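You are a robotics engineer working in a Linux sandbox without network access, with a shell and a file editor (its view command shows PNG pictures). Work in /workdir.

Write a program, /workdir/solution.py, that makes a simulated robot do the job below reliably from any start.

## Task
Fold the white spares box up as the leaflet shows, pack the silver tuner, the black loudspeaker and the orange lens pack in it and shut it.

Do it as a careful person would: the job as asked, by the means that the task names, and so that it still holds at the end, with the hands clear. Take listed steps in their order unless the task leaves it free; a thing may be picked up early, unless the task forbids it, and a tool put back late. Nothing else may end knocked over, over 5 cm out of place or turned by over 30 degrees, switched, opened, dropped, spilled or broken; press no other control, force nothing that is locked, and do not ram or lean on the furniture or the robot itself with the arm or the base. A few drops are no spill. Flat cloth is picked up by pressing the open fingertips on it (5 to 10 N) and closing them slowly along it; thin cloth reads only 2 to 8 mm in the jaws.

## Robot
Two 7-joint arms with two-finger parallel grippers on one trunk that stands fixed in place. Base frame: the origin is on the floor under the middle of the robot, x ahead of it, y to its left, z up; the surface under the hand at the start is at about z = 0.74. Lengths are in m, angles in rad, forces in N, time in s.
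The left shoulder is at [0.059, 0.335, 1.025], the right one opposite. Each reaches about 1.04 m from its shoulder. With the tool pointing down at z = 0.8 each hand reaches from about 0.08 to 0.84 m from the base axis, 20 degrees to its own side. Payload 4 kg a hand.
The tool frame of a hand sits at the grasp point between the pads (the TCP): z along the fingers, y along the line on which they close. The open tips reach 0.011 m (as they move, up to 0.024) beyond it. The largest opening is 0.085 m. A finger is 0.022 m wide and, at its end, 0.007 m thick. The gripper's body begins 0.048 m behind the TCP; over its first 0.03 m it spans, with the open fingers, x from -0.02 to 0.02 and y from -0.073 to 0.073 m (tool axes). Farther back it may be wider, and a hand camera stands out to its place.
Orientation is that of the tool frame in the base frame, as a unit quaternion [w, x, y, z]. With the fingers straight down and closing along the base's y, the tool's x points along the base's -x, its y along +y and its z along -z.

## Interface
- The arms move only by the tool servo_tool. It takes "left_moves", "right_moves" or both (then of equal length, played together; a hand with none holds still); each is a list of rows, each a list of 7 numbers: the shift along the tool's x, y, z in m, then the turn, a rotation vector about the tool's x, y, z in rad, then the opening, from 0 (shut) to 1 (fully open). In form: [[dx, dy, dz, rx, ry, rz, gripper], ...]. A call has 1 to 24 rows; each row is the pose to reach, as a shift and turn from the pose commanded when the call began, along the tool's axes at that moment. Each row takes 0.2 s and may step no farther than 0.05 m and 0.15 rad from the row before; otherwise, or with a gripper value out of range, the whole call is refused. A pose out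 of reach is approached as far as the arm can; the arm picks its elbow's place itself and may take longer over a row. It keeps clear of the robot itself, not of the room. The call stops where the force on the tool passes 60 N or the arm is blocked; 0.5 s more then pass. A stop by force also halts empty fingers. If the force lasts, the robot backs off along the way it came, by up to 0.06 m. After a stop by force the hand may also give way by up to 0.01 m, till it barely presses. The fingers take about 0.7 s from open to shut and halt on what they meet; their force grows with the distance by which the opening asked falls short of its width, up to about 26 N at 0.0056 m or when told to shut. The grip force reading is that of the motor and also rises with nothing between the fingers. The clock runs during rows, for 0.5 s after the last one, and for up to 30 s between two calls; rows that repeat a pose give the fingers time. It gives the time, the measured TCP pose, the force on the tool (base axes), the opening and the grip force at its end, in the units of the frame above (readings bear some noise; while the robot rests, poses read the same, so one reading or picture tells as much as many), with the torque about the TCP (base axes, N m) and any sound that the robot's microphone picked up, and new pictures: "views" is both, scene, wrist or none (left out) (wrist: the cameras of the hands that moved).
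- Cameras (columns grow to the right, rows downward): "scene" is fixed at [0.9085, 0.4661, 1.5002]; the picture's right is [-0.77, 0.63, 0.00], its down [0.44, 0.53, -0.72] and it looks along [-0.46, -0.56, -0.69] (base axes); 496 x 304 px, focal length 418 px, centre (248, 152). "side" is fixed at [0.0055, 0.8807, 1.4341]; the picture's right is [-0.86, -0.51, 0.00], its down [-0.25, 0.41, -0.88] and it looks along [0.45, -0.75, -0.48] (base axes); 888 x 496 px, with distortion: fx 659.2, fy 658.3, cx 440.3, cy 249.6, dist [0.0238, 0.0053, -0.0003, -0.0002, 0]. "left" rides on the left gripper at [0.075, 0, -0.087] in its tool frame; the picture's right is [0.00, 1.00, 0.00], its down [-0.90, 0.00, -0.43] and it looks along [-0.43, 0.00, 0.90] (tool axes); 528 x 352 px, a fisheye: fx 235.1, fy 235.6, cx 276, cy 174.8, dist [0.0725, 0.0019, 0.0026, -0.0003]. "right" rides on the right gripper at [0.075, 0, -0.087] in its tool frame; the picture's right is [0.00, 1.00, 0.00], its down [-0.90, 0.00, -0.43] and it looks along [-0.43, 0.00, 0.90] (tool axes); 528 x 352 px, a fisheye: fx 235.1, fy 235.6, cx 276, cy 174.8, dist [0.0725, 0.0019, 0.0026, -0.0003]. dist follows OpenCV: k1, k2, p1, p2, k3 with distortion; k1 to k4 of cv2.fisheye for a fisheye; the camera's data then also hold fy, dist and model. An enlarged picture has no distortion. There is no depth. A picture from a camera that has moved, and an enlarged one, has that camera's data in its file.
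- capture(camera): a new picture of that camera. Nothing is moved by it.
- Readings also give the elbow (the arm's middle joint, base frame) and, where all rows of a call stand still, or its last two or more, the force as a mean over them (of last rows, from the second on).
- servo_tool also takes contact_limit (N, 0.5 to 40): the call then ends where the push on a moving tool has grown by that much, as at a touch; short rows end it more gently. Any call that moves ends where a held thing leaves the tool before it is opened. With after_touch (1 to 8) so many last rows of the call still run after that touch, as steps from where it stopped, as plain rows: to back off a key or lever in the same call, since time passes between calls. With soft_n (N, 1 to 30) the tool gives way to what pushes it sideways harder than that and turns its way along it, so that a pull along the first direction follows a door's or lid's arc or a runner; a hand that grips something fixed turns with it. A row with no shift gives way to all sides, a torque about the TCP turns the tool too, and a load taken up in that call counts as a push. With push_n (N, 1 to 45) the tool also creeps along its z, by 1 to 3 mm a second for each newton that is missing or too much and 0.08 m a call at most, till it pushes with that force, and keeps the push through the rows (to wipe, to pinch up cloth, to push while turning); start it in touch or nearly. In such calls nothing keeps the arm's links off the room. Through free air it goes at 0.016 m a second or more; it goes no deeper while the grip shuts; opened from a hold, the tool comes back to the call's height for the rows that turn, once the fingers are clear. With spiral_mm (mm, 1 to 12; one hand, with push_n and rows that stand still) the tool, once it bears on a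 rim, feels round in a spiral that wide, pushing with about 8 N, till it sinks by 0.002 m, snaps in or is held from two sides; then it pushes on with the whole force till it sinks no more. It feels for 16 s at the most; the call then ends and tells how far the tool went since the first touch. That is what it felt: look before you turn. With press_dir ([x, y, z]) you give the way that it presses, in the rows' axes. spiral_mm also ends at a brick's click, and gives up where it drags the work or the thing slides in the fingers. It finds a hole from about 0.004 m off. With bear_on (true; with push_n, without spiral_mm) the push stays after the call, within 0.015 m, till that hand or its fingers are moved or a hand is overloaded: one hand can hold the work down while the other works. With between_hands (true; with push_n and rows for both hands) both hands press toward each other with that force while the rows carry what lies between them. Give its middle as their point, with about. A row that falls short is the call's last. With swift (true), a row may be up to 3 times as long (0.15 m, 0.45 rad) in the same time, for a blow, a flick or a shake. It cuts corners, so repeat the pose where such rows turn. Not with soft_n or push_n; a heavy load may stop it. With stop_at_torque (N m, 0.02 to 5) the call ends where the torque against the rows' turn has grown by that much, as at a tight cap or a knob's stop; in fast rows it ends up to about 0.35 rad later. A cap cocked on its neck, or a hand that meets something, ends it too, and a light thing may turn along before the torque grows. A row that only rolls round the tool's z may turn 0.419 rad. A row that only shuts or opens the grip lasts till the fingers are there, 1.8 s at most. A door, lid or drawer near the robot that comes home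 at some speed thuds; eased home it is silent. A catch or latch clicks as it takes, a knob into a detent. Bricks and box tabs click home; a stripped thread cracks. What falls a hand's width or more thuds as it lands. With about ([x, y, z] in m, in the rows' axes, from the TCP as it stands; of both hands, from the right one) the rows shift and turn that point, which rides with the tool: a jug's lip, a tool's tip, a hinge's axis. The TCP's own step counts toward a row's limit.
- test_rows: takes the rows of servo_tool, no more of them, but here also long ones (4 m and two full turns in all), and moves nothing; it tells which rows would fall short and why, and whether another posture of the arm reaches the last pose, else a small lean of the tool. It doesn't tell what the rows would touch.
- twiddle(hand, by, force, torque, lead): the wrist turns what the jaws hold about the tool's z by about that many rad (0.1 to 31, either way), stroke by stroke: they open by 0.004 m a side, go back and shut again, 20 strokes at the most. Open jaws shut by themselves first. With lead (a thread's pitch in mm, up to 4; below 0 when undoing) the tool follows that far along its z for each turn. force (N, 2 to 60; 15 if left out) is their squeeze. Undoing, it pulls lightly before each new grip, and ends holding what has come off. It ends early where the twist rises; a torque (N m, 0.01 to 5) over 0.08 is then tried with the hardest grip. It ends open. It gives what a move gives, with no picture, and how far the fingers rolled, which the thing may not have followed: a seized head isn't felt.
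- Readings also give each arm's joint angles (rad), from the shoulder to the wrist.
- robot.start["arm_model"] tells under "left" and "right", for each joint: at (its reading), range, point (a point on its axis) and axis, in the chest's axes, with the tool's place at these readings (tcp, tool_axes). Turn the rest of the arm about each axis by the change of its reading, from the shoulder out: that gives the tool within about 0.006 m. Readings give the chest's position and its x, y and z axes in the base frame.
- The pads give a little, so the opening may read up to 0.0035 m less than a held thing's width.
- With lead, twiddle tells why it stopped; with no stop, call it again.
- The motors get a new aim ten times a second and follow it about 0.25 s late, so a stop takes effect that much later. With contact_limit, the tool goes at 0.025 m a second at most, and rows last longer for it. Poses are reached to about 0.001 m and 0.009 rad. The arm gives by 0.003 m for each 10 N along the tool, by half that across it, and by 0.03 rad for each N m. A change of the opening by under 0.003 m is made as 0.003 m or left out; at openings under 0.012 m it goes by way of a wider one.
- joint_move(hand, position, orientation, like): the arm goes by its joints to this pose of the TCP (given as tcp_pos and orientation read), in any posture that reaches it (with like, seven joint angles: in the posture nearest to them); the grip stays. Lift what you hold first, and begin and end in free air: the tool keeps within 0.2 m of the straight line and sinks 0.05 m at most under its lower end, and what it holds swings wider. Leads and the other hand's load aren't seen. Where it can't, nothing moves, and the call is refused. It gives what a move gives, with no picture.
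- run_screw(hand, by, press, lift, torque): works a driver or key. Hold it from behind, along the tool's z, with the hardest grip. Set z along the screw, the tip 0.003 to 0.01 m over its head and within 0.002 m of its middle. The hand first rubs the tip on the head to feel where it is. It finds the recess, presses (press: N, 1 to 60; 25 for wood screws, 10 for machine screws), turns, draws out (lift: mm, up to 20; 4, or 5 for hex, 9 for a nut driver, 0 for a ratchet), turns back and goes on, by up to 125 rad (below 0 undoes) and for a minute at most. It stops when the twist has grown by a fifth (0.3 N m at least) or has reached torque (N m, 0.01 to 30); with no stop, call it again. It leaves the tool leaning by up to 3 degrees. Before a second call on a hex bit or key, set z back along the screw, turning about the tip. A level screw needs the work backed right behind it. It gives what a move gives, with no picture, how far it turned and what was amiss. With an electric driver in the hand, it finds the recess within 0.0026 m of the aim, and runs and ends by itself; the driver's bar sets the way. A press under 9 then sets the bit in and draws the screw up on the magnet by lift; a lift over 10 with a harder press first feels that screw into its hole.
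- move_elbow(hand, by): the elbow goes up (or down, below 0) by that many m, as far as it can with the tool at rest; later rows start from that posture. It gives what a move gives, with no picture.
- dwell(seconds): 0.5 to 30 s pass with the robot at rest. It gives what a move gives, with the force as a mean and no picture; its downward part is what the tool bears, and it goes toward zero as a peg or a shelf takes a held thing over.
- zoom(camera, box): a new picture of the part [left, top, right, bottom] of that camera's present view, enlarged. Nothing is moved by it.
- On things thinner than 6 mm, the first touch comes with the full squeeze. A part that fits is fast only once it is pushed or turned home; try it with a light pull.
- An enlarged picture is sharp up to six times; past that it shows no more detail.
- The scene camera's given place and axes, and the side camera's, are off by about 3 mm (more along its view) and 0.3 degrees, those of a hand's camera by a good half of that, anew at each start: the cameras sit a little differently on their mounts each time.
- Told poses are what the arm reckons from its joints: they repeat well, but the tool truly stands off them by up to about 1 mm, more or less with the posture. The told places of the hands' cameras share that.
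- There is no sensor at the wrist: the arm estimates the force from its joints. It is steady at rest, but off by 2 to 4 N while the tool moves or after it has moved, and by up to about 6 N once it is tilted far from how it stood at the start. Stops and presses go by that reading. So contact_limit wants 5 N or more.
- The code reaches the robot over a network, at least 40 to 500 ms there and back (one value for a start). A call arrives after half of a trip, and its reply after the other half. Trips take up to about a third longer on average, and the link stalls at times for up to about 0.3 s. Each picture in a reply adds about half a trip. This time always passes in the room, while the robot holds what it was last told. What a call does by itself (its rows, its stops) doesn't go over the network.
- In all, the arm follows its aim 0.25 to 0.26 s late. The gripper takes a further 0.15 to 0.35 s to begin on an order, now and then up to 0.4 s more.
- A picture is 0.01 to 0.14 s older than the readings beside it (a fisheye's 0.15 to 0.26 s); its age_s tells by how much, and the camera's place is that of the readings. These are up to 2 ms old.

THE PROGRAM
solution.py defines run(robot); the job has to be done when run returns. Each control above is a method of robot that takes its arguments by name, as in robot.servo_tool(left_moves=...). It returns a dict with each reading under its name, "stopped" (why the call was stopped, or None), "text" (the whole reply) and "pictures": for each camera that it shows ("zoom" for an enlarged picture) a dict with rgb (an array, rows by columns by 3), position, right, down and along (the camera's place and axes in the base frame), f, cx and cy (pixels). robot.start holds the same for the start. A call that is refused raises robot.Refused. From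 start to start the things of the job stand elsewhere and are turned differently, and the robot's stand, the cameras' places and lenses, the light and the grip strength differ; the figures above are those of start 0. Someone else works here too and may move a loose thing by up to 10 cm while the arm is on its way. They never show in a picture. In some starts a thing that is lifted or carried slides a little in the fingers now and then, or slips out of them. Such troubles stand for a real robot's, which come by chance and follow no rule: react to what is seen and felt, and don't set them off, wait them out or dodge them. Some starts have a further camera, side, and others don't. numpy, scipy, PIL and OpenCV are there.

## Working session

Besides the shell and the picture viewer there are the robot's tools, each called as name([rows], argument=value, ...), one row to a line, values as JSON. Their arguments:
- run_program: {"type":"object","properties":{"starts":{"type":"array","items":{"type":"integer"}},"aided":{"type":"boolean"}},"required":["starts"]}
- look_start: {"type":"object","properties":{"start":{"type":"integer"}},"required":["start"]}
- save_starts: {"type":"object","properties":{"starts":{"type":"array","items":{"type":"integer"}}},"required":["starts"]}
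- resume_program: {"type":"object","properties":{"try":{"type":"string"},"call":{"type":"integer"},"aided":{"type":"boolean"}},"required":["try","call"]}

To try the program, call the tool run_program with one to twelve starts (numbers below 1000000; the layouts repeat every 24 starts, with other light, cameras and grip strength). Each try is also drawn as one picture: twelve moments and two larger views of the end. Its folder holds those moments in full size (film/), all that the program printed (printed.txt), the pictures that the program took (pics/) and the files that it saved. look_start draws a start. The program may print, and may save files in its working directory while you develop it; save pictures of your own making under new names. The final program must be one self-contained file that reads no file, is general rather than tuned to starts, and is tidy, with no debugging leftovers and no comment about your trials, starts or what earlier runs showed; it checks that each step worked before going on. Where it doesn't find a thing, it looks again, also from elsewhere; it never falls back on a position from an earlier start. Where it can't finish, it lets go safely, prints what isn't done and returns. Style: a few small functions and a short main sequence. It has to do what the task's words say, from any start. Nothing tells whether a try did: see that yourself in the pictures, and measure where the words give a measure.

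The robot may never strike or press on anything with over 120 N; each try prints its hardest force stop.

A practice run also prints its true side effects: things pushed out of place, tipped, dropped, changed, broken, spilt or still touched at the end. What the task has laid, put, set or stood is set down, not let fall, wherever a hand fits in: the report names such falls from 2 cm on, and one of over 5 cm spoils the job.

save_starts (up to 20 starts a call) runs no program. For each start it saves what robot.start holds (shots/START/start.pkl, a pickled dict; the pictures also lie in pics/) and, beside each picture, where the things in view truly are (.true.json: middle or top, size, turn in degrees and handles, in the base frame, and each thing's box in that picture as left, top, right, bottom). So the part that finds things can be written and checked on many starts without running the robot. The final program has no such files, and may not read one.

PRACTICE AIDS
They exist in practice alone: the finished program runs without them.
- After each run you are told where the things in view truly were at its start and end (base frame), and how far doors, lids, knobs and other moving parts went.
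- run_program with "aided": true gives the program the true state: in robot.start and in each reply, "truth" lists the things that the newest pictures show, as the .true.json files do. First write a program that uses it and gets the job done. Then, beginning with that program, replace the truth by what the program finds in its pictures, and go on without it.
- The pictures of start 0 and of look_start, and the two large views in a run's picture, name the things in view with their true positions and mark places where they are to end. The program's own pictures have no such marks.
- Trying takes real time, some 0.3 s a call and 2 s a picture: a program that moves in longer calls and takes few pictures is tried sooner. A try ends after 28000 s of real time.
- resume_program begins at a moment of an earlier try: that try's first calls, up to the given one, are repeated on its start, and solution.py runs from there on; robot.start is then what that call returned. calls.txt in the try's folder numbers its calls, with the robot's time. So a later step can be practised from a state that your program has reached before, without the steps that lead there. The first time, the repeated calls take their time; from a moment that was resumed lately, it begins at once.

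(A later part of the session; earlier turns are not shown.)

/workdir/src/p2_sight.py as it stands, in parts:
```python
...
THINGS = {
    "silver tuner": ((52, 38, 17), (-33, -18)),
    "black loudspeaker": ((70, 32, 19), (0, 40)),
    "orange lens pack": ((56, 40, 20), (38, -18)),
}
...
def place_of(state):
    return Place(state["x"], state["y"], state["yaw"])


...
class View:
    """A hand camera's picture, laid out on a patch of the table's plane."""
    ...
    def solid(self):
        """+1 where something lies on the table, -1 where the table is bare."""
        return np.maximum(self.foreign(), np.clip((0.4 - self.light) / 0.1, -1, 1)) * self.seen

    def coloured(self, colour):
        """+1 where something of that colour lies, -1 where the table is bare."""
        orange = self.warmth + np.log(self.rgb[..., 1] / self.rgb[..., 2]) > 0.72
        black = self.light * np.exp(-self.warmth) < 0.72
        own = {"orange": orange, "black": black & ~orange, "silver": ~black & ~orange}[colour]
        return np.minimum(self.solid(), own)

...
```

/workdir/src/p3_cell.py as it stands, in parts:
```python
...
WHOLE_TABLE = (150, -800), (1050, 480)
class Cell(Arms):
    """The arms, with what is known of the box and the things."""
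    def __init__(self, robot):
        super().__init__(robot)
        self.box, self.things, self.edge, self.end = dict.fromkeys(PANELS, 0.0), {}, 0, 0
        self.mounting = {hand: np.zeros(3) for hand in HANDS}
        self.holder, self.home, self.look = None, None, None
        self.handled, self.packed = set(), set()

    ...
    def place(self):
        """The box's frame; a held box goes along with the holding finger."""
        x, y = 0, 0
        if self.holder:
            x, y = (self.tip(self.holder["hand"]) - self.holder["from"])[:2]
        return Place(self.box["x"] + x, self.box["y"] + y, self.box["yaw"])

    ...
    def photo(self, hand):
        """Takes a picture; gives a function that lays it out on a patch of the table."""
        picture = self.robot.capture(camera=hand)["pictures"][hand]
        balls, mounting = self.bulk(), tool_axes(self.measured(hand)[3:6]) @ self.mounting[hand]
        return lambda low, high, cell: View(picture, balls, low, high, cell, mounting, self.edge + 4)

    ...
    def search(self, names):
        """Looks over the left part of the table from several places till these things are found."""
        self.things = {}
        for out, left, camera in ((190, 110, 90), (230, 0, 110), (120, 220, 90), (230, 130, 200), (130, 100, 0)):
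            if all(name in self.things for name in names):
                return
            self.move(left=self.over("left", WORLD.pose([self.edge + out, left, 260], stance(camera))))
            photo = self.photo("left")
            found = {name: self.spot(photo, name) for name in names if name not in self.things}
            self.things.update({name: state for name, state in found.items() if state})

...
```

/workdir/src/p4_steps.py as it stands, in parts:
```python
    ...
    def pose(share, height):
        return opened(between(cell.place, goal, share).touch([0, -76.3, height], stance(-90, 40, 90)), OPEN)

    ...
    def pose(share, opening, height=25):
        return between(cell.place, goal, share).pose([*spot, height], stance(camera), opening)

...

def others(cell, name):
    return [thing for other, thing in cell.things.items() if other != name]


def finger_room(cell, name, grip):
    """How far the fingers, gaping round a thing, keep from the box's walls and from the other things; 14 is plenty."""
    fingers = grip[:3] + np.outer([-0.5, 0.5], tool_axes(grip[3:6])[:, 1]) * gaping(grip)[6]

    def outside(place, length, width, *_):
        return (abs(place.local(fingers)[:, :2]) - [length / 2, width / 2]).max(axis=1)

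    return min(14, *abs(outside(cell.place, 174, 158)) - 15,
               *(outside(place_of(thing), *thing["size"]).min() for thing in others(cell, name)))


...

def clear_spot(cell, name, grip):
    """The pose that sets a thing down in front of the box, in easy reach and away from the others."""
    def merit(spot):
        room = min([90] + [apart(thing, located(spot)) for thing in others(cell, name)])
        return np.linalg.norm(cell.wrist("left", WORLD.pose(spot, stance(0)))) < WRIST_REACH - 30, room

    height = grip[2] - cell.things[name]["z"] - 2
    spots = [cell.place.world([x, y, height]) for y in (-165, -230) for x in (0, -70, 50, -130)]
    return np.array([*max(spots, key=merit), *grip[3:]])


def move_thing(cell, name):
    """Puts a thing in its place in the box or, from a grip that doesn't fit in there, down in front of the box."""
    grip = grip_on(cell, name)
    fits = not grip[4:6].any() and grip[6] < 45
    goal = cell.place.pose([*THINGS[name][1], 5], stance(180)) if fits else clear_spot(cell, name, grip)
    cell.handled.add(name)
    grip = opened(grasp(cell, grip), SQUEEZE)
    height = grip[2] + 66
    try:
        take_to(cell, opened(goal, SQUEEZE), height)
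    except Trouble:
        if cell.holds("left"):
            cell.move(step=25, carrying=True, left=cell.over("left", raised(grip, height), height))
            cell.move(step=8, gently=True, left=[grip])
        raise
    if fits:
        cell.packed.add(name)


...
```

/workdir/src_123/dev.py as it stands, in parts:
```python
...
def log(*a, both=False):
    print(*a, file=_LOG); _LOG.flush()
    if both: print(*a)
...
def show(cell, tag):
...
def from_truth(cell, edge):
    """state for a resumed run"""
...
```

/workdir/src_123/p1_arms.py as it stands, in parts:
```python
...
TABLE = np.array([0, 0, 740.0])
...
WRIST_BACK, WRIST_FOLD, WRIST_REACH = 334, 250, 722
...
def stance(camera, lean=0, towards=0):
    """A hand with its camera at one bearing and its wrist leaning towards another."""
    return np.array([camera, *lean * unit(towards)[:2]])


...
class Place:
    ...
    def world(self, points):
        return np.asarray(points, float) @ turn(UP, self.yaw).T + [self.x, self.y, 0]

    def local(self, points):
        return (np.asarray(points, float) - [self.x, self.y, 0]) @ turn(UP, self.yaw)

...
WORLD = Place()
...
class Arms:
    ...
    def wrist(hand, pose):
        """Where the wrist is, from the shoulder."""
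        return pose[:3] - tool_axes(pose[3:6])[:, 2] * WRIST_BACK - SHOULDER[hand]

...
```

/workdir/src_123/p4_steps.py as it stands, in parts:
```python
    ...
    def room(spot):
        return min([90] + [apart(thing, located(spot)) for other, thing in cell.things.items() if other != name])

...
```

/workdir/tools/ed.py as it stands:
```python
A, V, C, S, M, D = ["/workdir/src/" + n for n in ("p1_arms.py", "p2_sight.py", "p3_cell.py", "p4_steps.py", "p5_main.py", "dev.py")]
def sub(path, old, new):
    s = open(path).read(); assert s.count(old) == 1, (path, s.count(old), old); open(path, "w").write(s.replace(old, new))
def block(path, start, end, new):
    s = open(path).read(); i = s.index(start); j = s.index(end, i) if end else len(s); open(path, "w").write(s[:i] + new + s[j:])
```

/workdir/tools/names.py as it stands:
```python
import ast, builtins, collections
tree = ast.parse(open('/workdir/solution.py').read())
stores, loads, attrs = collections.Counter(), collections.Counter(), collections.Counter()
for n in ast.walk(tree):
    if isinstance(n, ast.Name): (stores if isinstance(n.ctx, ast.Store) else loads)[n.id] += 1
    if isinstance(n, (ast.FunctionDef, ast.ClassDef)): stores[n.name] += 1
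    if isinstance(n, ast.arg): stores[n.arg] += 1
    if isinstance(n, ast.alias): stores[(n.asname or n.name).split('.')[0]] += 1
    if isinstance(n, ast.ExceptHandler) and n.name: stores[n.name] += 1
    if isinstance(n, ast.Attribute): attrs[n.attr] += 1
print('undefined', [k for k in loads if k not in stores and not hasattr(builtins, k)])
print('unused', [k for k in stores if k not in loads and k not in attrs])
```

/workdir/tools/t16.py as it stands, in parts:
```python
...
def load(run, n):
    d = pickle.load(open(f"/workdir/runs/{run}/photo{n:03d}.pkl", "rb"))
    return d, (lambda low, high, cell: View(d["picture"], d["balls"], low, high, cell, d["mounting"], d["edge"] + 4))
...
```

View /workdir/view/a.png

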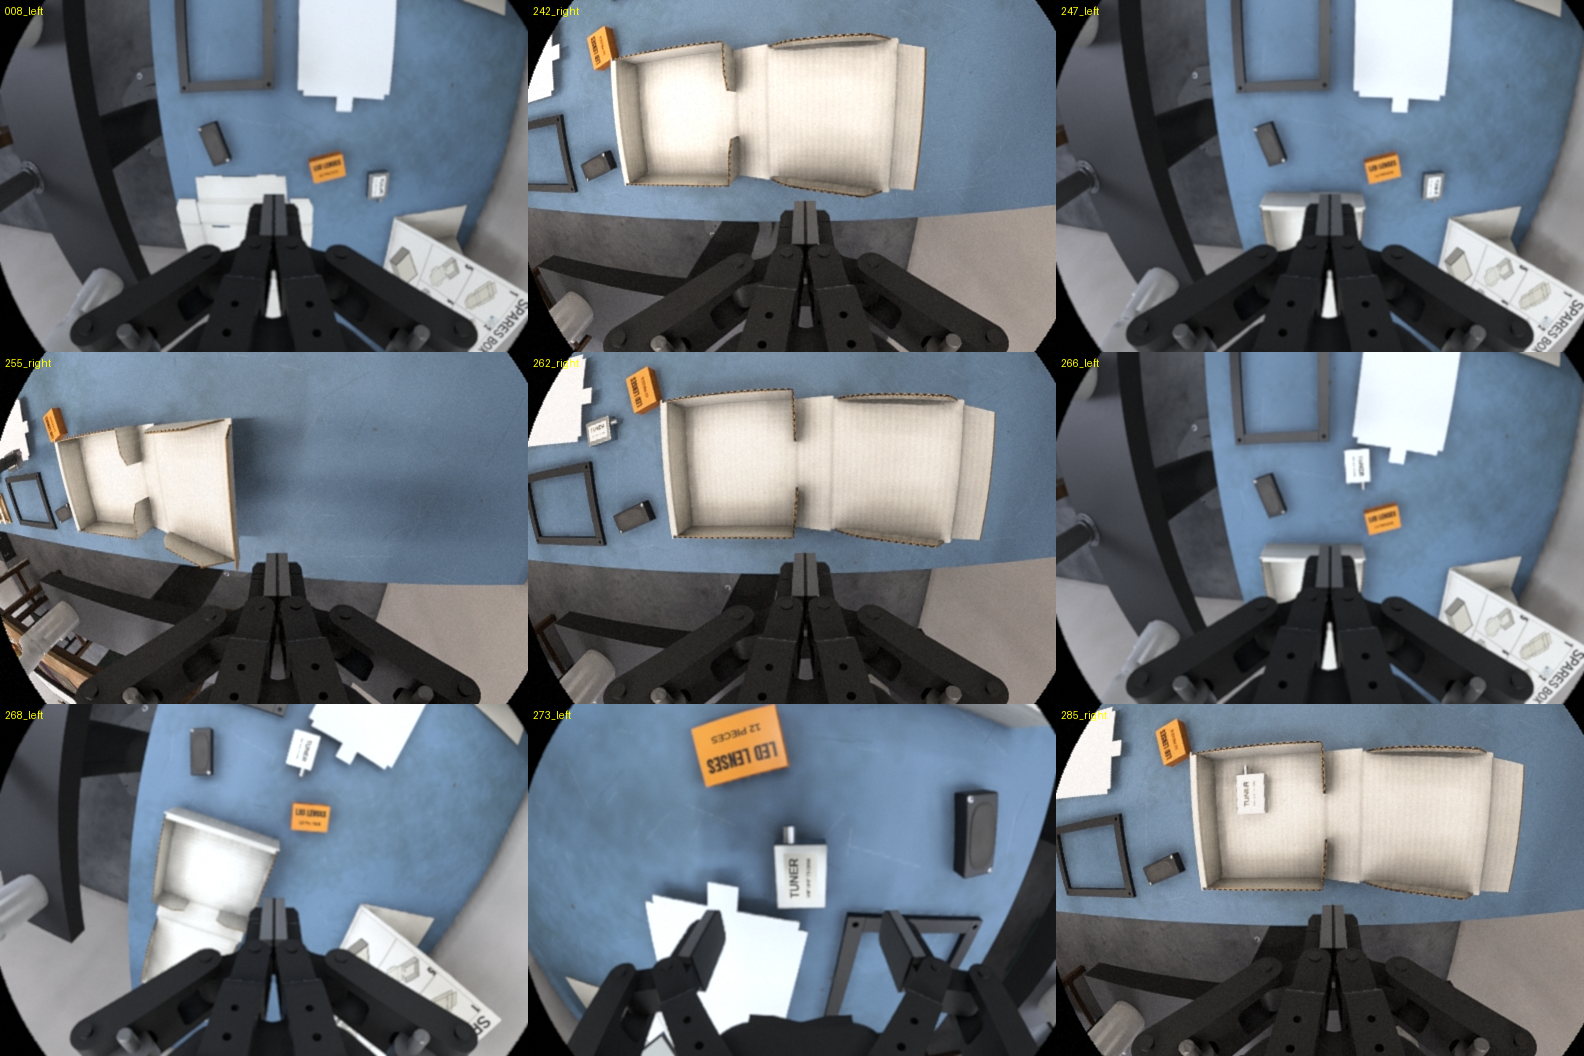

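```bash
cd /workdir && cat > /tmp/f4.py <<'EOF'
import sys
sys.path.insert(0, "tools")
from ed import *
sub(C, """        self.holder, self.home, self.look = None, None, None
""", """        self.holder, self.home, self.look, self.table = None, None, None, None
""")
sub(C, """        self.things = {}
        for out, left, camera""", """        self.things, self.table = {}, None
        for out, left, camera""")
sub(C, """            photo = self.photo("left")
            found =""", """            photo = self.photo("left")
            self.table = self.table or photo(*WHOLE_TABLE, 4)
            found =""")
sub(V, """    def coloured(self, colour):
""", """    def room(self, point):
        \"\"\"How far the table is bare round the point, up to 70.\"\"\"
        taken = cv2.morphologyEx(np.uint8(self.solid() > 0.5), cv2.MORPH_OPEN, np.ones((2, 2))) > 0
        return np.hypot(self.x - point[0], self.y - point[1])[taken].min(initial=70)

    def coloured(self, colour):
""")
block(S, "def clear_spot(", "def move_thing(", '''def clear_spot(cell, name, grip):
    """The pose that sets a thing down in front of the box, in easy reach and away from all else."""
    def merit(spot):
        return np.linalg.norm(cell.wrist("left", WORLD.pose(spot, stance(0)))) < WRIST_REACH - 30, cell.table.room(spot)

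    height = grip[2] - cell.things[name]["z"] - 2
    spots = [cell.place.world([x, y, height]) for y in (-165, -145, -195, -225) for x in (0, -35, 35, -70, -105, -140)]
    return np.array([*max(spots, key=merit), *grip[3:]])


''')
sub(S, """def others(cell, name):
    return [thing for other, thing in cell.things.items() if other != name]


""", "")
sub(S, """    return min(14, *abs(outside(cell.place, 174, 158)) - 15,
               *(outside(place_of(thing), *thing["size"]).min() for thing in others(cell, name)))
""", """    others = [thing for other, thing in cell.things.items() if other != name]
    return min(14, *abs(outside(cell.place, 174, 158)) - 15,
               *(outside(place_of(thing), *thing["size"]).min() for thing in others))
""")
EOF
python3 /tmp/f4.py; sed -n '/^def clear_spot/,/^def carry/p' src/p4_steps.py
cat > tools/t19.py <<'EOF'
import sys, glob, pickle, numpy as np
exec("".join(open(f"/workdir/src/{f}.py").read() for f in ("p1_arms", "p2_sight", "p3_cell", "p4_steps")))
tiles = []
for run in sys.argv[1:]:
    for path in sorted(glob.glob(f"/workdir/runs/{run}/photo*.pkl")):
        d = pickle.load(open(path, "rb"))
        if d["caller"] == "search" and d["box"]["flap"] > 20: break
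    c = Cell.__new__(Cell); c.holder = None; c.box = d["box"]
    v = c.table = View(d["picture"], d["balls"], *WHOLE_TABLE, 4, d["mounting"], d["edge"] + 4); c.things = {"a": {"z": 0}}
    s = clear_spot(c, "a", np.array([0, 0, 5, 0, 0, 0, 0.]))
    print(run, c.place.local(s[:3]).round(), round(v.room(s)))
    a = np.uint8(np.clip(v.rgb[..., ::-1], 0, 255)); a[~v.seen] //= 4; a[v.solid() > 0.5, 2] = 255
    cv2.circle(a, tuple(np.int32((s[:2] - v.low) / 4)), int(v.room(s) / 4), (0, 255, 0))
    tiles.append(cv2.resize(a[140:310, 30:200], None, fx=2, fy=2).transpose(1, 0, 2)[::-1, ::-1])
while len(tiles) % 4: tiles.append(tiles[0] * 0)
cv2.imwrite("/workdir/view/a.png", np.vstack([np.hstack(tiles[i:i + 4]) for i in range(0, len(tiles), 4)]))
EOF
python3 tools/t19.py 130_start72 130_start74 130_start75 130_start77 130_start78 121_start67 123_start55 123_start56 123_start57 111_start47 111_start41 105_start39
cat > src/e.py <<'EOF'
def run(robot):
    cell = Cell(robot); from_truth(cell, 450)
    for n, t in cell.robot.T.items():
        if n in cell.robot.fresh: log(n, np.round(cell.place.local(np.array(t["centre"]) * 1000 - TABLE), 1), t.get("now"))
    show(cell, "now")
EOF
sh tools/build.sh e
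```

```text
def clear_spot(cell, name, grip):
    """The pose that sets a thing down in front of the box, in easy reach and away from all else."""
    def merit(spot):
        return np.linalg.norm(cell.wrist("left", WORLD.pose(spot, stance(0)))) < WRIST_REACH - 30, cell.table.room(spot)

    height = grip[2] - cell.things[name]["z"] - 2
    spots = [cell.place.world([x, y, height]) for y in (-165, -145, -195, -225) for x in (0, -35, 35, -70, -105, -140)]
    return np.array([*max(spots, key=merit), *grip[3:]])


def move_thing(cell, name):
    """Puts a thing in its place in the box or, from a grip that doesn't fit in there, down in front of the box."""
    grip = grip_on(cell, name)
    fits = not grip[4:6].any() and grip[6] < 45
    goal = cell.place.pose([*THINGS[name][1], 5], stance(180)) if fits else clear_spot(cell, name, grip)
    cell.handled.add(name)
    grip = opened(grasp(cell, grip), SQUEEZE)
    height = grip[2] + 66
    try:
        take_to(cell, opened(goal, SQUEEZE), height)
    except Trouble:
        if cell.holds("left"):
            cell.move(step=25, carrying=True, left=cell.over("left", raised(grip, height), height))
            cell.move(step=8, gently=True, left=[grip])
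        raise
    if fits:
        cell.packed.add(name)


def carry(cell, name):
130_start72 [ -70. -225.    3.] 57
130_start74 [-140. -225.    3.] 65
130_start75 [-140. -195.    3.] 70
130_start77 [  35. -165.    3.] 70
130_start78 [   0. -165.    3.] 70
121_start67 [  35. -225.    3.] 64
123_start55 [-105. -145.    3.] 51
123_start56 [-105. -165.    3.] 70
123_start57 [  35. -165.    3.] 70
111_start47 [  35. -165.    3.] 62
111_start41 [  -0. -165.    3.] 70
105_start39 [ -35. -195.    3.] 69
1372 solution.py
```

View /workdir/view/a.png

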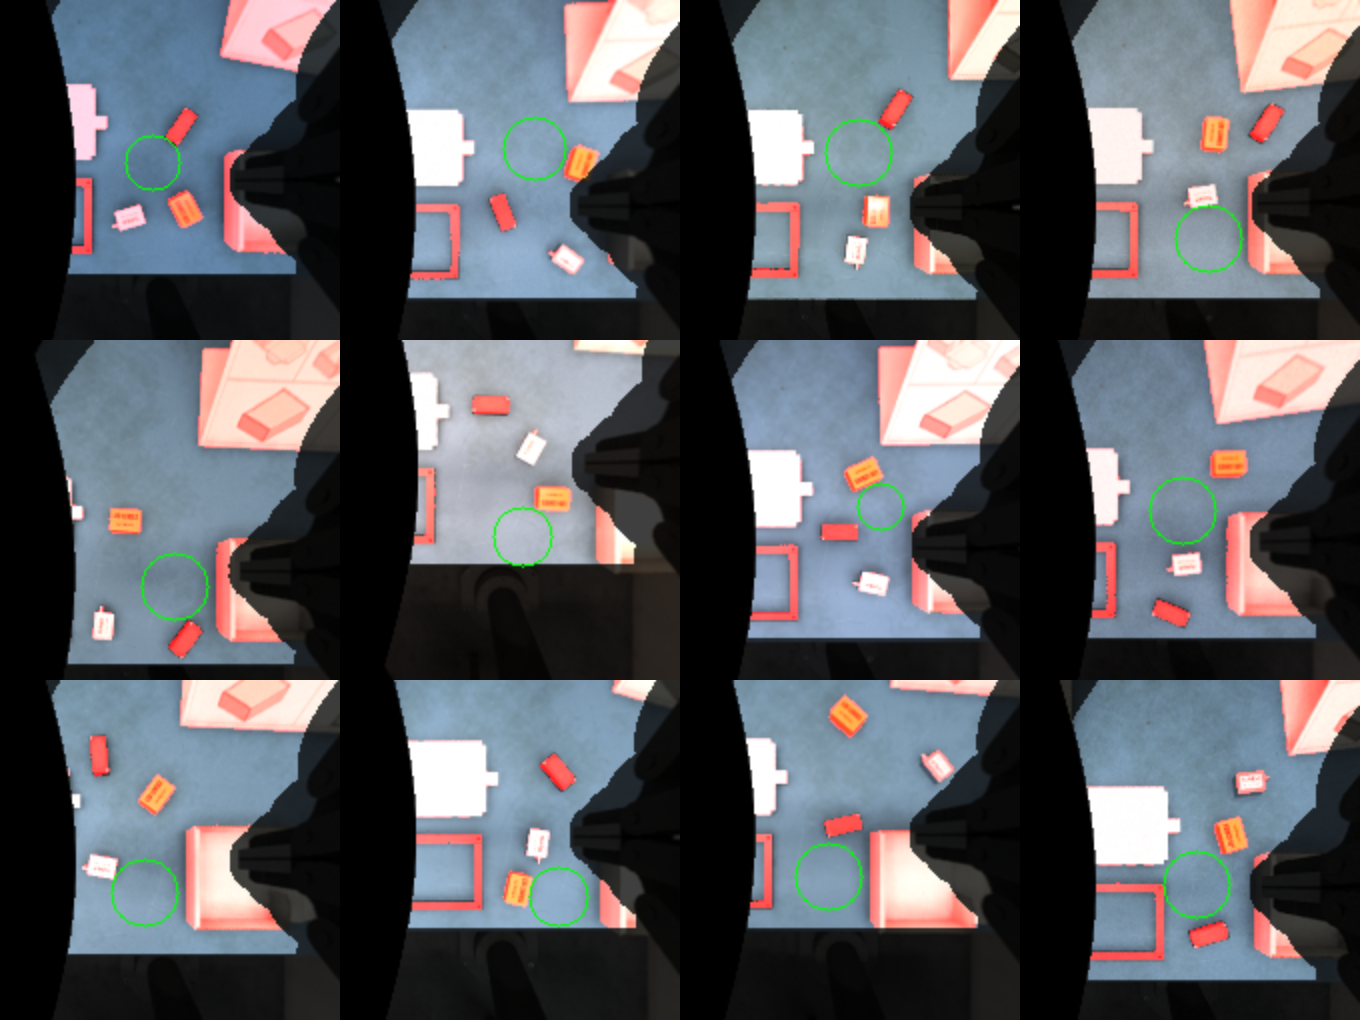

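resume_program(try="131_start89", call=316, aided=true)

```text
start 89: the program crashed; ended at 611 s after 3 calls; force stops 0; side effects: none; picture: runs/132_start89/film.png
truly, at the start (base frame, m): white spares box middle [0.603, -0.179, 0.741], turned -142.0 degrees; silver tuner middle [0.774, -0.064, 0.748], turned 39.0 degrees; white spares box inside top [0.604, -0.18, 0.743], turned -142.0 degrees; black loudspeaker middle [0.656, 0.114, 0.749], turned 104.0 degrees; orange lens pack middle [0.865, 0.106, 0.75], turned -131.0 degrees; white spares box right side middle [0.516, -0.248, 0.741], turned to 0.0 degrees (shut 90.0, open 0.0); white spares box right back ear middle [0.582, -0.33, 0.741], turned to 0.0 degrees (shut 90.0, open 0.0); white spares box right front ear middle [0.45, -0.163, 0.741], turned to -0.0 degrees (shut 90.0, open 0.0); black panel frame middle [0.566, 0.365, 0.744], turned -90.0 degrees; white spares box front wall middle [0.537, -0.095, 0.741], turned to -0.0 degrees (shut 90.0, open 0.0); white spares box back wall middle [0.669, -0.262, 0.741], turned to -0.0 degrees (shut 90.0, open 0.0); white spares box right lid wing middle [0.655, -0.406, 0.741], turned to 0.0 degrees (shut 90.0, open 0.0); white spares box wall top middle [0.52, -0.073, 0.741], turned to -0.0 degrees (shut 90.0, open 0.0); white spares box inner wall middle [0.503, -0.052, 0.741], turned to 0.0 degrees (shut 90.0, open 0.0); white spares box left front ear middle [0.624, -0.025, 0.741], turned to -0.0 degrees (shut 90.0, open 0.0); small diffuser middle [0.746, 0.355, 0.761], turned -90.0 degrees
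truly, at the end (base frame, m): white spares box middle [0.544, -0.026, 0.741], turned -180.0 degrees; silver tuner middle [0.589, -0.009, 0.751], turned 0.0 degrees; white spares box inside top [0.544, -0.027, 0.743], turned -180.0 degrees; black loudspeaker middle [0.544, -0.067, 0.752], turned -180.0 degrees; orange lens pack middle [0.506, -0.009, 0.753], turned -180.0 degrees; white spares box wall top middle [0.544, 0.053, 0.79], turned to 92.9 degrees (shut 90.0, open 0.0); white spares box lid middle [0.544, -0.033, 0.794], turned to 90.0 degrees (shut 90.0, open 0.0); white spares box lid flap middle [0.544, 0.045, 0.778], turned to 89.0 degrees (shut 90.0, open 0.0); white spares box inner wall middle [0.544, 0.049, 0.766], turned to 86.2 degrees (shut 90.0, open 0.0); white spares box front wall middle [0.544, 0.056, 0.766], turned to 89.4 degrees (shut 90.0, open 0.0); white spares box back wall middle [0.545, -0.108, 0.766], turned to 87.2 degrees (shut 90.0, open 0.0); white spares box left front ear middle [0.601, 0.053, 0.766], turned to 89.6 degrees (shut 90.0, open 0.0); white spares box right front ear middle [0.487, 0.053, 0.766], turned to 89.6 degrees (shut 90.0, open 0.0); white spares box left back ear middle [0.604, -0.104, 0.766], turned to 89.4 degrees (shut 90.0, open 0.0); white spares box right back ear middle [0.486, -0.104, 0.766], turned to 89.4 degrees (shut 90.0, open 0.0); white spares box right lid wing middle [0.465, -0.029, 0.776], turned to 97.8 degrees (shut 90.0, open 0.0)
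truly, parts that move: white spares box right side turns from 90 (shut) to 0 (open) degrees: 0 at the start, -0.1 to 160.6 on the way, 89.7 at the end; white spares box right back ear turns from 90 (shut) to 0 (open) degrees: 0 at the start, -77.3 to 167 on the way, 89.4 at the end; white spares box right front ear turns from 90 (shut) to 0 (open) degrees: -0 at the start, -77.3 to 170.3 on the way, 89.6 at the end; white spares box front wall turns from 90 (shut) to 0 (open) degrees: -0 at the start, -0.1 to 90.6 on the way, 89.4 at the end; white spares box back wall turns from 90 (shut) to 0 (open) degrees: -0 at the start, -2.1 to 90.5 on the way, 87.2 at the end; white spares box right lid wing turns from 90 (shut) to 0 (open) degrees: 0 at the start, -0.1 to 167.6 on the way, 97.8 at the end; white spares box wall top turns from 90 (shut) to 0 (open) degrees: -0 at the start, -0 to 97.1 on the way, 92.9 at the end; white spares box inner wall turns from 90 (shut) to 0 (open) degrees: 0 at the start, 0 to 110 on the way, 86.2 at the end
Traceback (most recent call last):
  File "solution.py", line 1371, in run
    if n in cell.robot.fresh: log(n, np.round(cell.place.local(np.array(t["centre"]) * 1000 - TABLE), 1), t.get("now"))
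                                                                        ~^^^^^^^^^^
KeyError: 'centre'
```

```bash
cd /workdir && cat runs/132*/log.txt | cut -c1-260; grep -E "shut:|seek" runs/130_start76/log.txt | tail -18 | cut -c1-170
```

```text
resumed {'base': 0, 'front wall': 89, 'wall top': 93, 'inner wall': 86, 'back wall': 87, 'lid': 90, 'flap': 89, 'near side': 90, 'near front ear': 90, 'near back ear': 89, 'near wing': 98, 'far side': 90, 'far front ear': 90, 'far back ear': 89, 'far wing': 98
box [0.3 0.3 1. ] None
silver tuner [-44.8 -16.4  11. ] None
[167] 311s seek:227: L[1,199,4]F[-3,3,31]w0 R[60,203,10]F[2,0,3]w0 box[1,7,35]y0t24 NW=167 
[178] 333s seek:227: L[1,199,4]F[1,0,34]w0 R[-62,204,9]F[-3,1,4]w0 box[0,8,35]y0t24 FW=170 
[179] 334s seek:227: L[1,199,4]F[1,0,34]w0 R[-61,203,10]F[-1,1,2]w0 box[0,8,35]y0t24 
[180] 335s seek:227: L[1,199,4]F[1,0,34]w0 R[-60,203,10]F[-1,0,2]w0 box[0,8,35]y0t24 
[189] 356s seek:227: L[1,199,4]F[1,-1,34]w0 R[0,292,31]F[0,5,1]w0 box[0,7,35]y0t24 F=100 
[256] 501s shut:1096: L[0,-121,65]F[0,0,0]w0 R[44,90,200]F[1,1,0]w0 box[0,1,1]y0t0 
[258] 504s shut:1098: L[0,-118,20]F[-1,0,0]w0 R[0,335,46]F[0,0,1]w0 box[0,1,1]y0t0 
[259] 506s shut:1100: L[0,-94,20]F[1,-1,0]w0 R[0,271,58]F[1,-2,0]w0 ELBOW-648 box[0,1,1]y0t0 
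[260] 509s shut:1102: L[0,-94,20]F[1,-1,0]w0 R[1,127,80]F[1,2,2]w0 ELBOW-591 box[0,-2,1]y0t0 BW=62 L=4 
[261] 512s shut:1104: L[0,-96,20]F[0,-3,0]w0 R[0,31,71]F[0,2,3]w0 box[-1,-3,1]y0t0 NBE=90 BW=90 L=67 FBE=90 
[262] 513s seek:227: L[0,-95,20]F[0,-2,0]w0 R[0,28,69]F[1,2,2]w0 box[-1,-2,1]y0t0 L=71 
[263] 515s shut:1107: L[0,-136,53]F[1,2,0]w0 R[0,28,70]F[1,0,2]w0 box[-1,-3,1]y0t0 
[264] 517s shut:1108: L[0,-80,52]F[0,-3,0]w0 R[0,29,73]F[2,5,9]w0 box[-1,-3,1]y0t0 L=67 F=99 
[265] 518s shut:1109: L[0,-80,52]F[1,-2,0]w0 R[0,28,63]F[0,2,8]w0 box[-1,-3,1]y0t0 L=78 F=108 
[266] 519s seek:227: L[0,-80,52]F[1,-3,0]w0 R[-1,27,62]F[1,5,10]w0 box[-1,-3,1]y0t0 F=110 
[267] 520s seek:227: L[0,-80,52]F[1,-3,0]w0 R[-1,26,62]F[0,5,11]w0 box[-1,-3,1]y0t0 
[268] 522s shut:1111: L[0,-60,82]F[0,0,0]w0 R[1,25,57]F[-2,2,4]w0 box[-1,-3,1]y0t0 L=86 F=93 
[269] 524s shut:1112: L[0,-60,48]F[0,2,2]w0 R[1,24,56]F[0,0,0]w0 box[-1,-3,1]y0t0 BW=88 L=94 F=85 
```

```bash
cd /workdir && cat > /tmp/f5.py <<'EOF'
import sys
sys.path.insert(0, "tools")
from ed import *
sub(A.replace("p1_arms", "p2_sight"), """    "silver tuner": ((52, 38, 17), (-33, -18)),
    "black loudspeaker": ((70, 32, 19), (0, 40)),
""", """    "silver tuner": ((52, 38, 17), (0, 41)),
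    "black loudspeaker": ((70, 32, 19), (-32, -18)),
""")
EOF
python3 /tmp/f5.py; grep -n -A5 "^THINGS" src/p2_sight.py; sh tools/build.sh; python3 tools/names.py; awk 'length>120' solution.py
```

```text
35:THINGS = {
36-    "silver tuner": ((52, 38, 17), (0, 41)),
37-    "black loudspeaker": ((70, 32, 19), (-32, -18)),
38-    "orange lens pack": ((56, 40, 20), (38, -18)),
39-}
40-
1260 solution.py
undefined []
unused ['run', '_']
```

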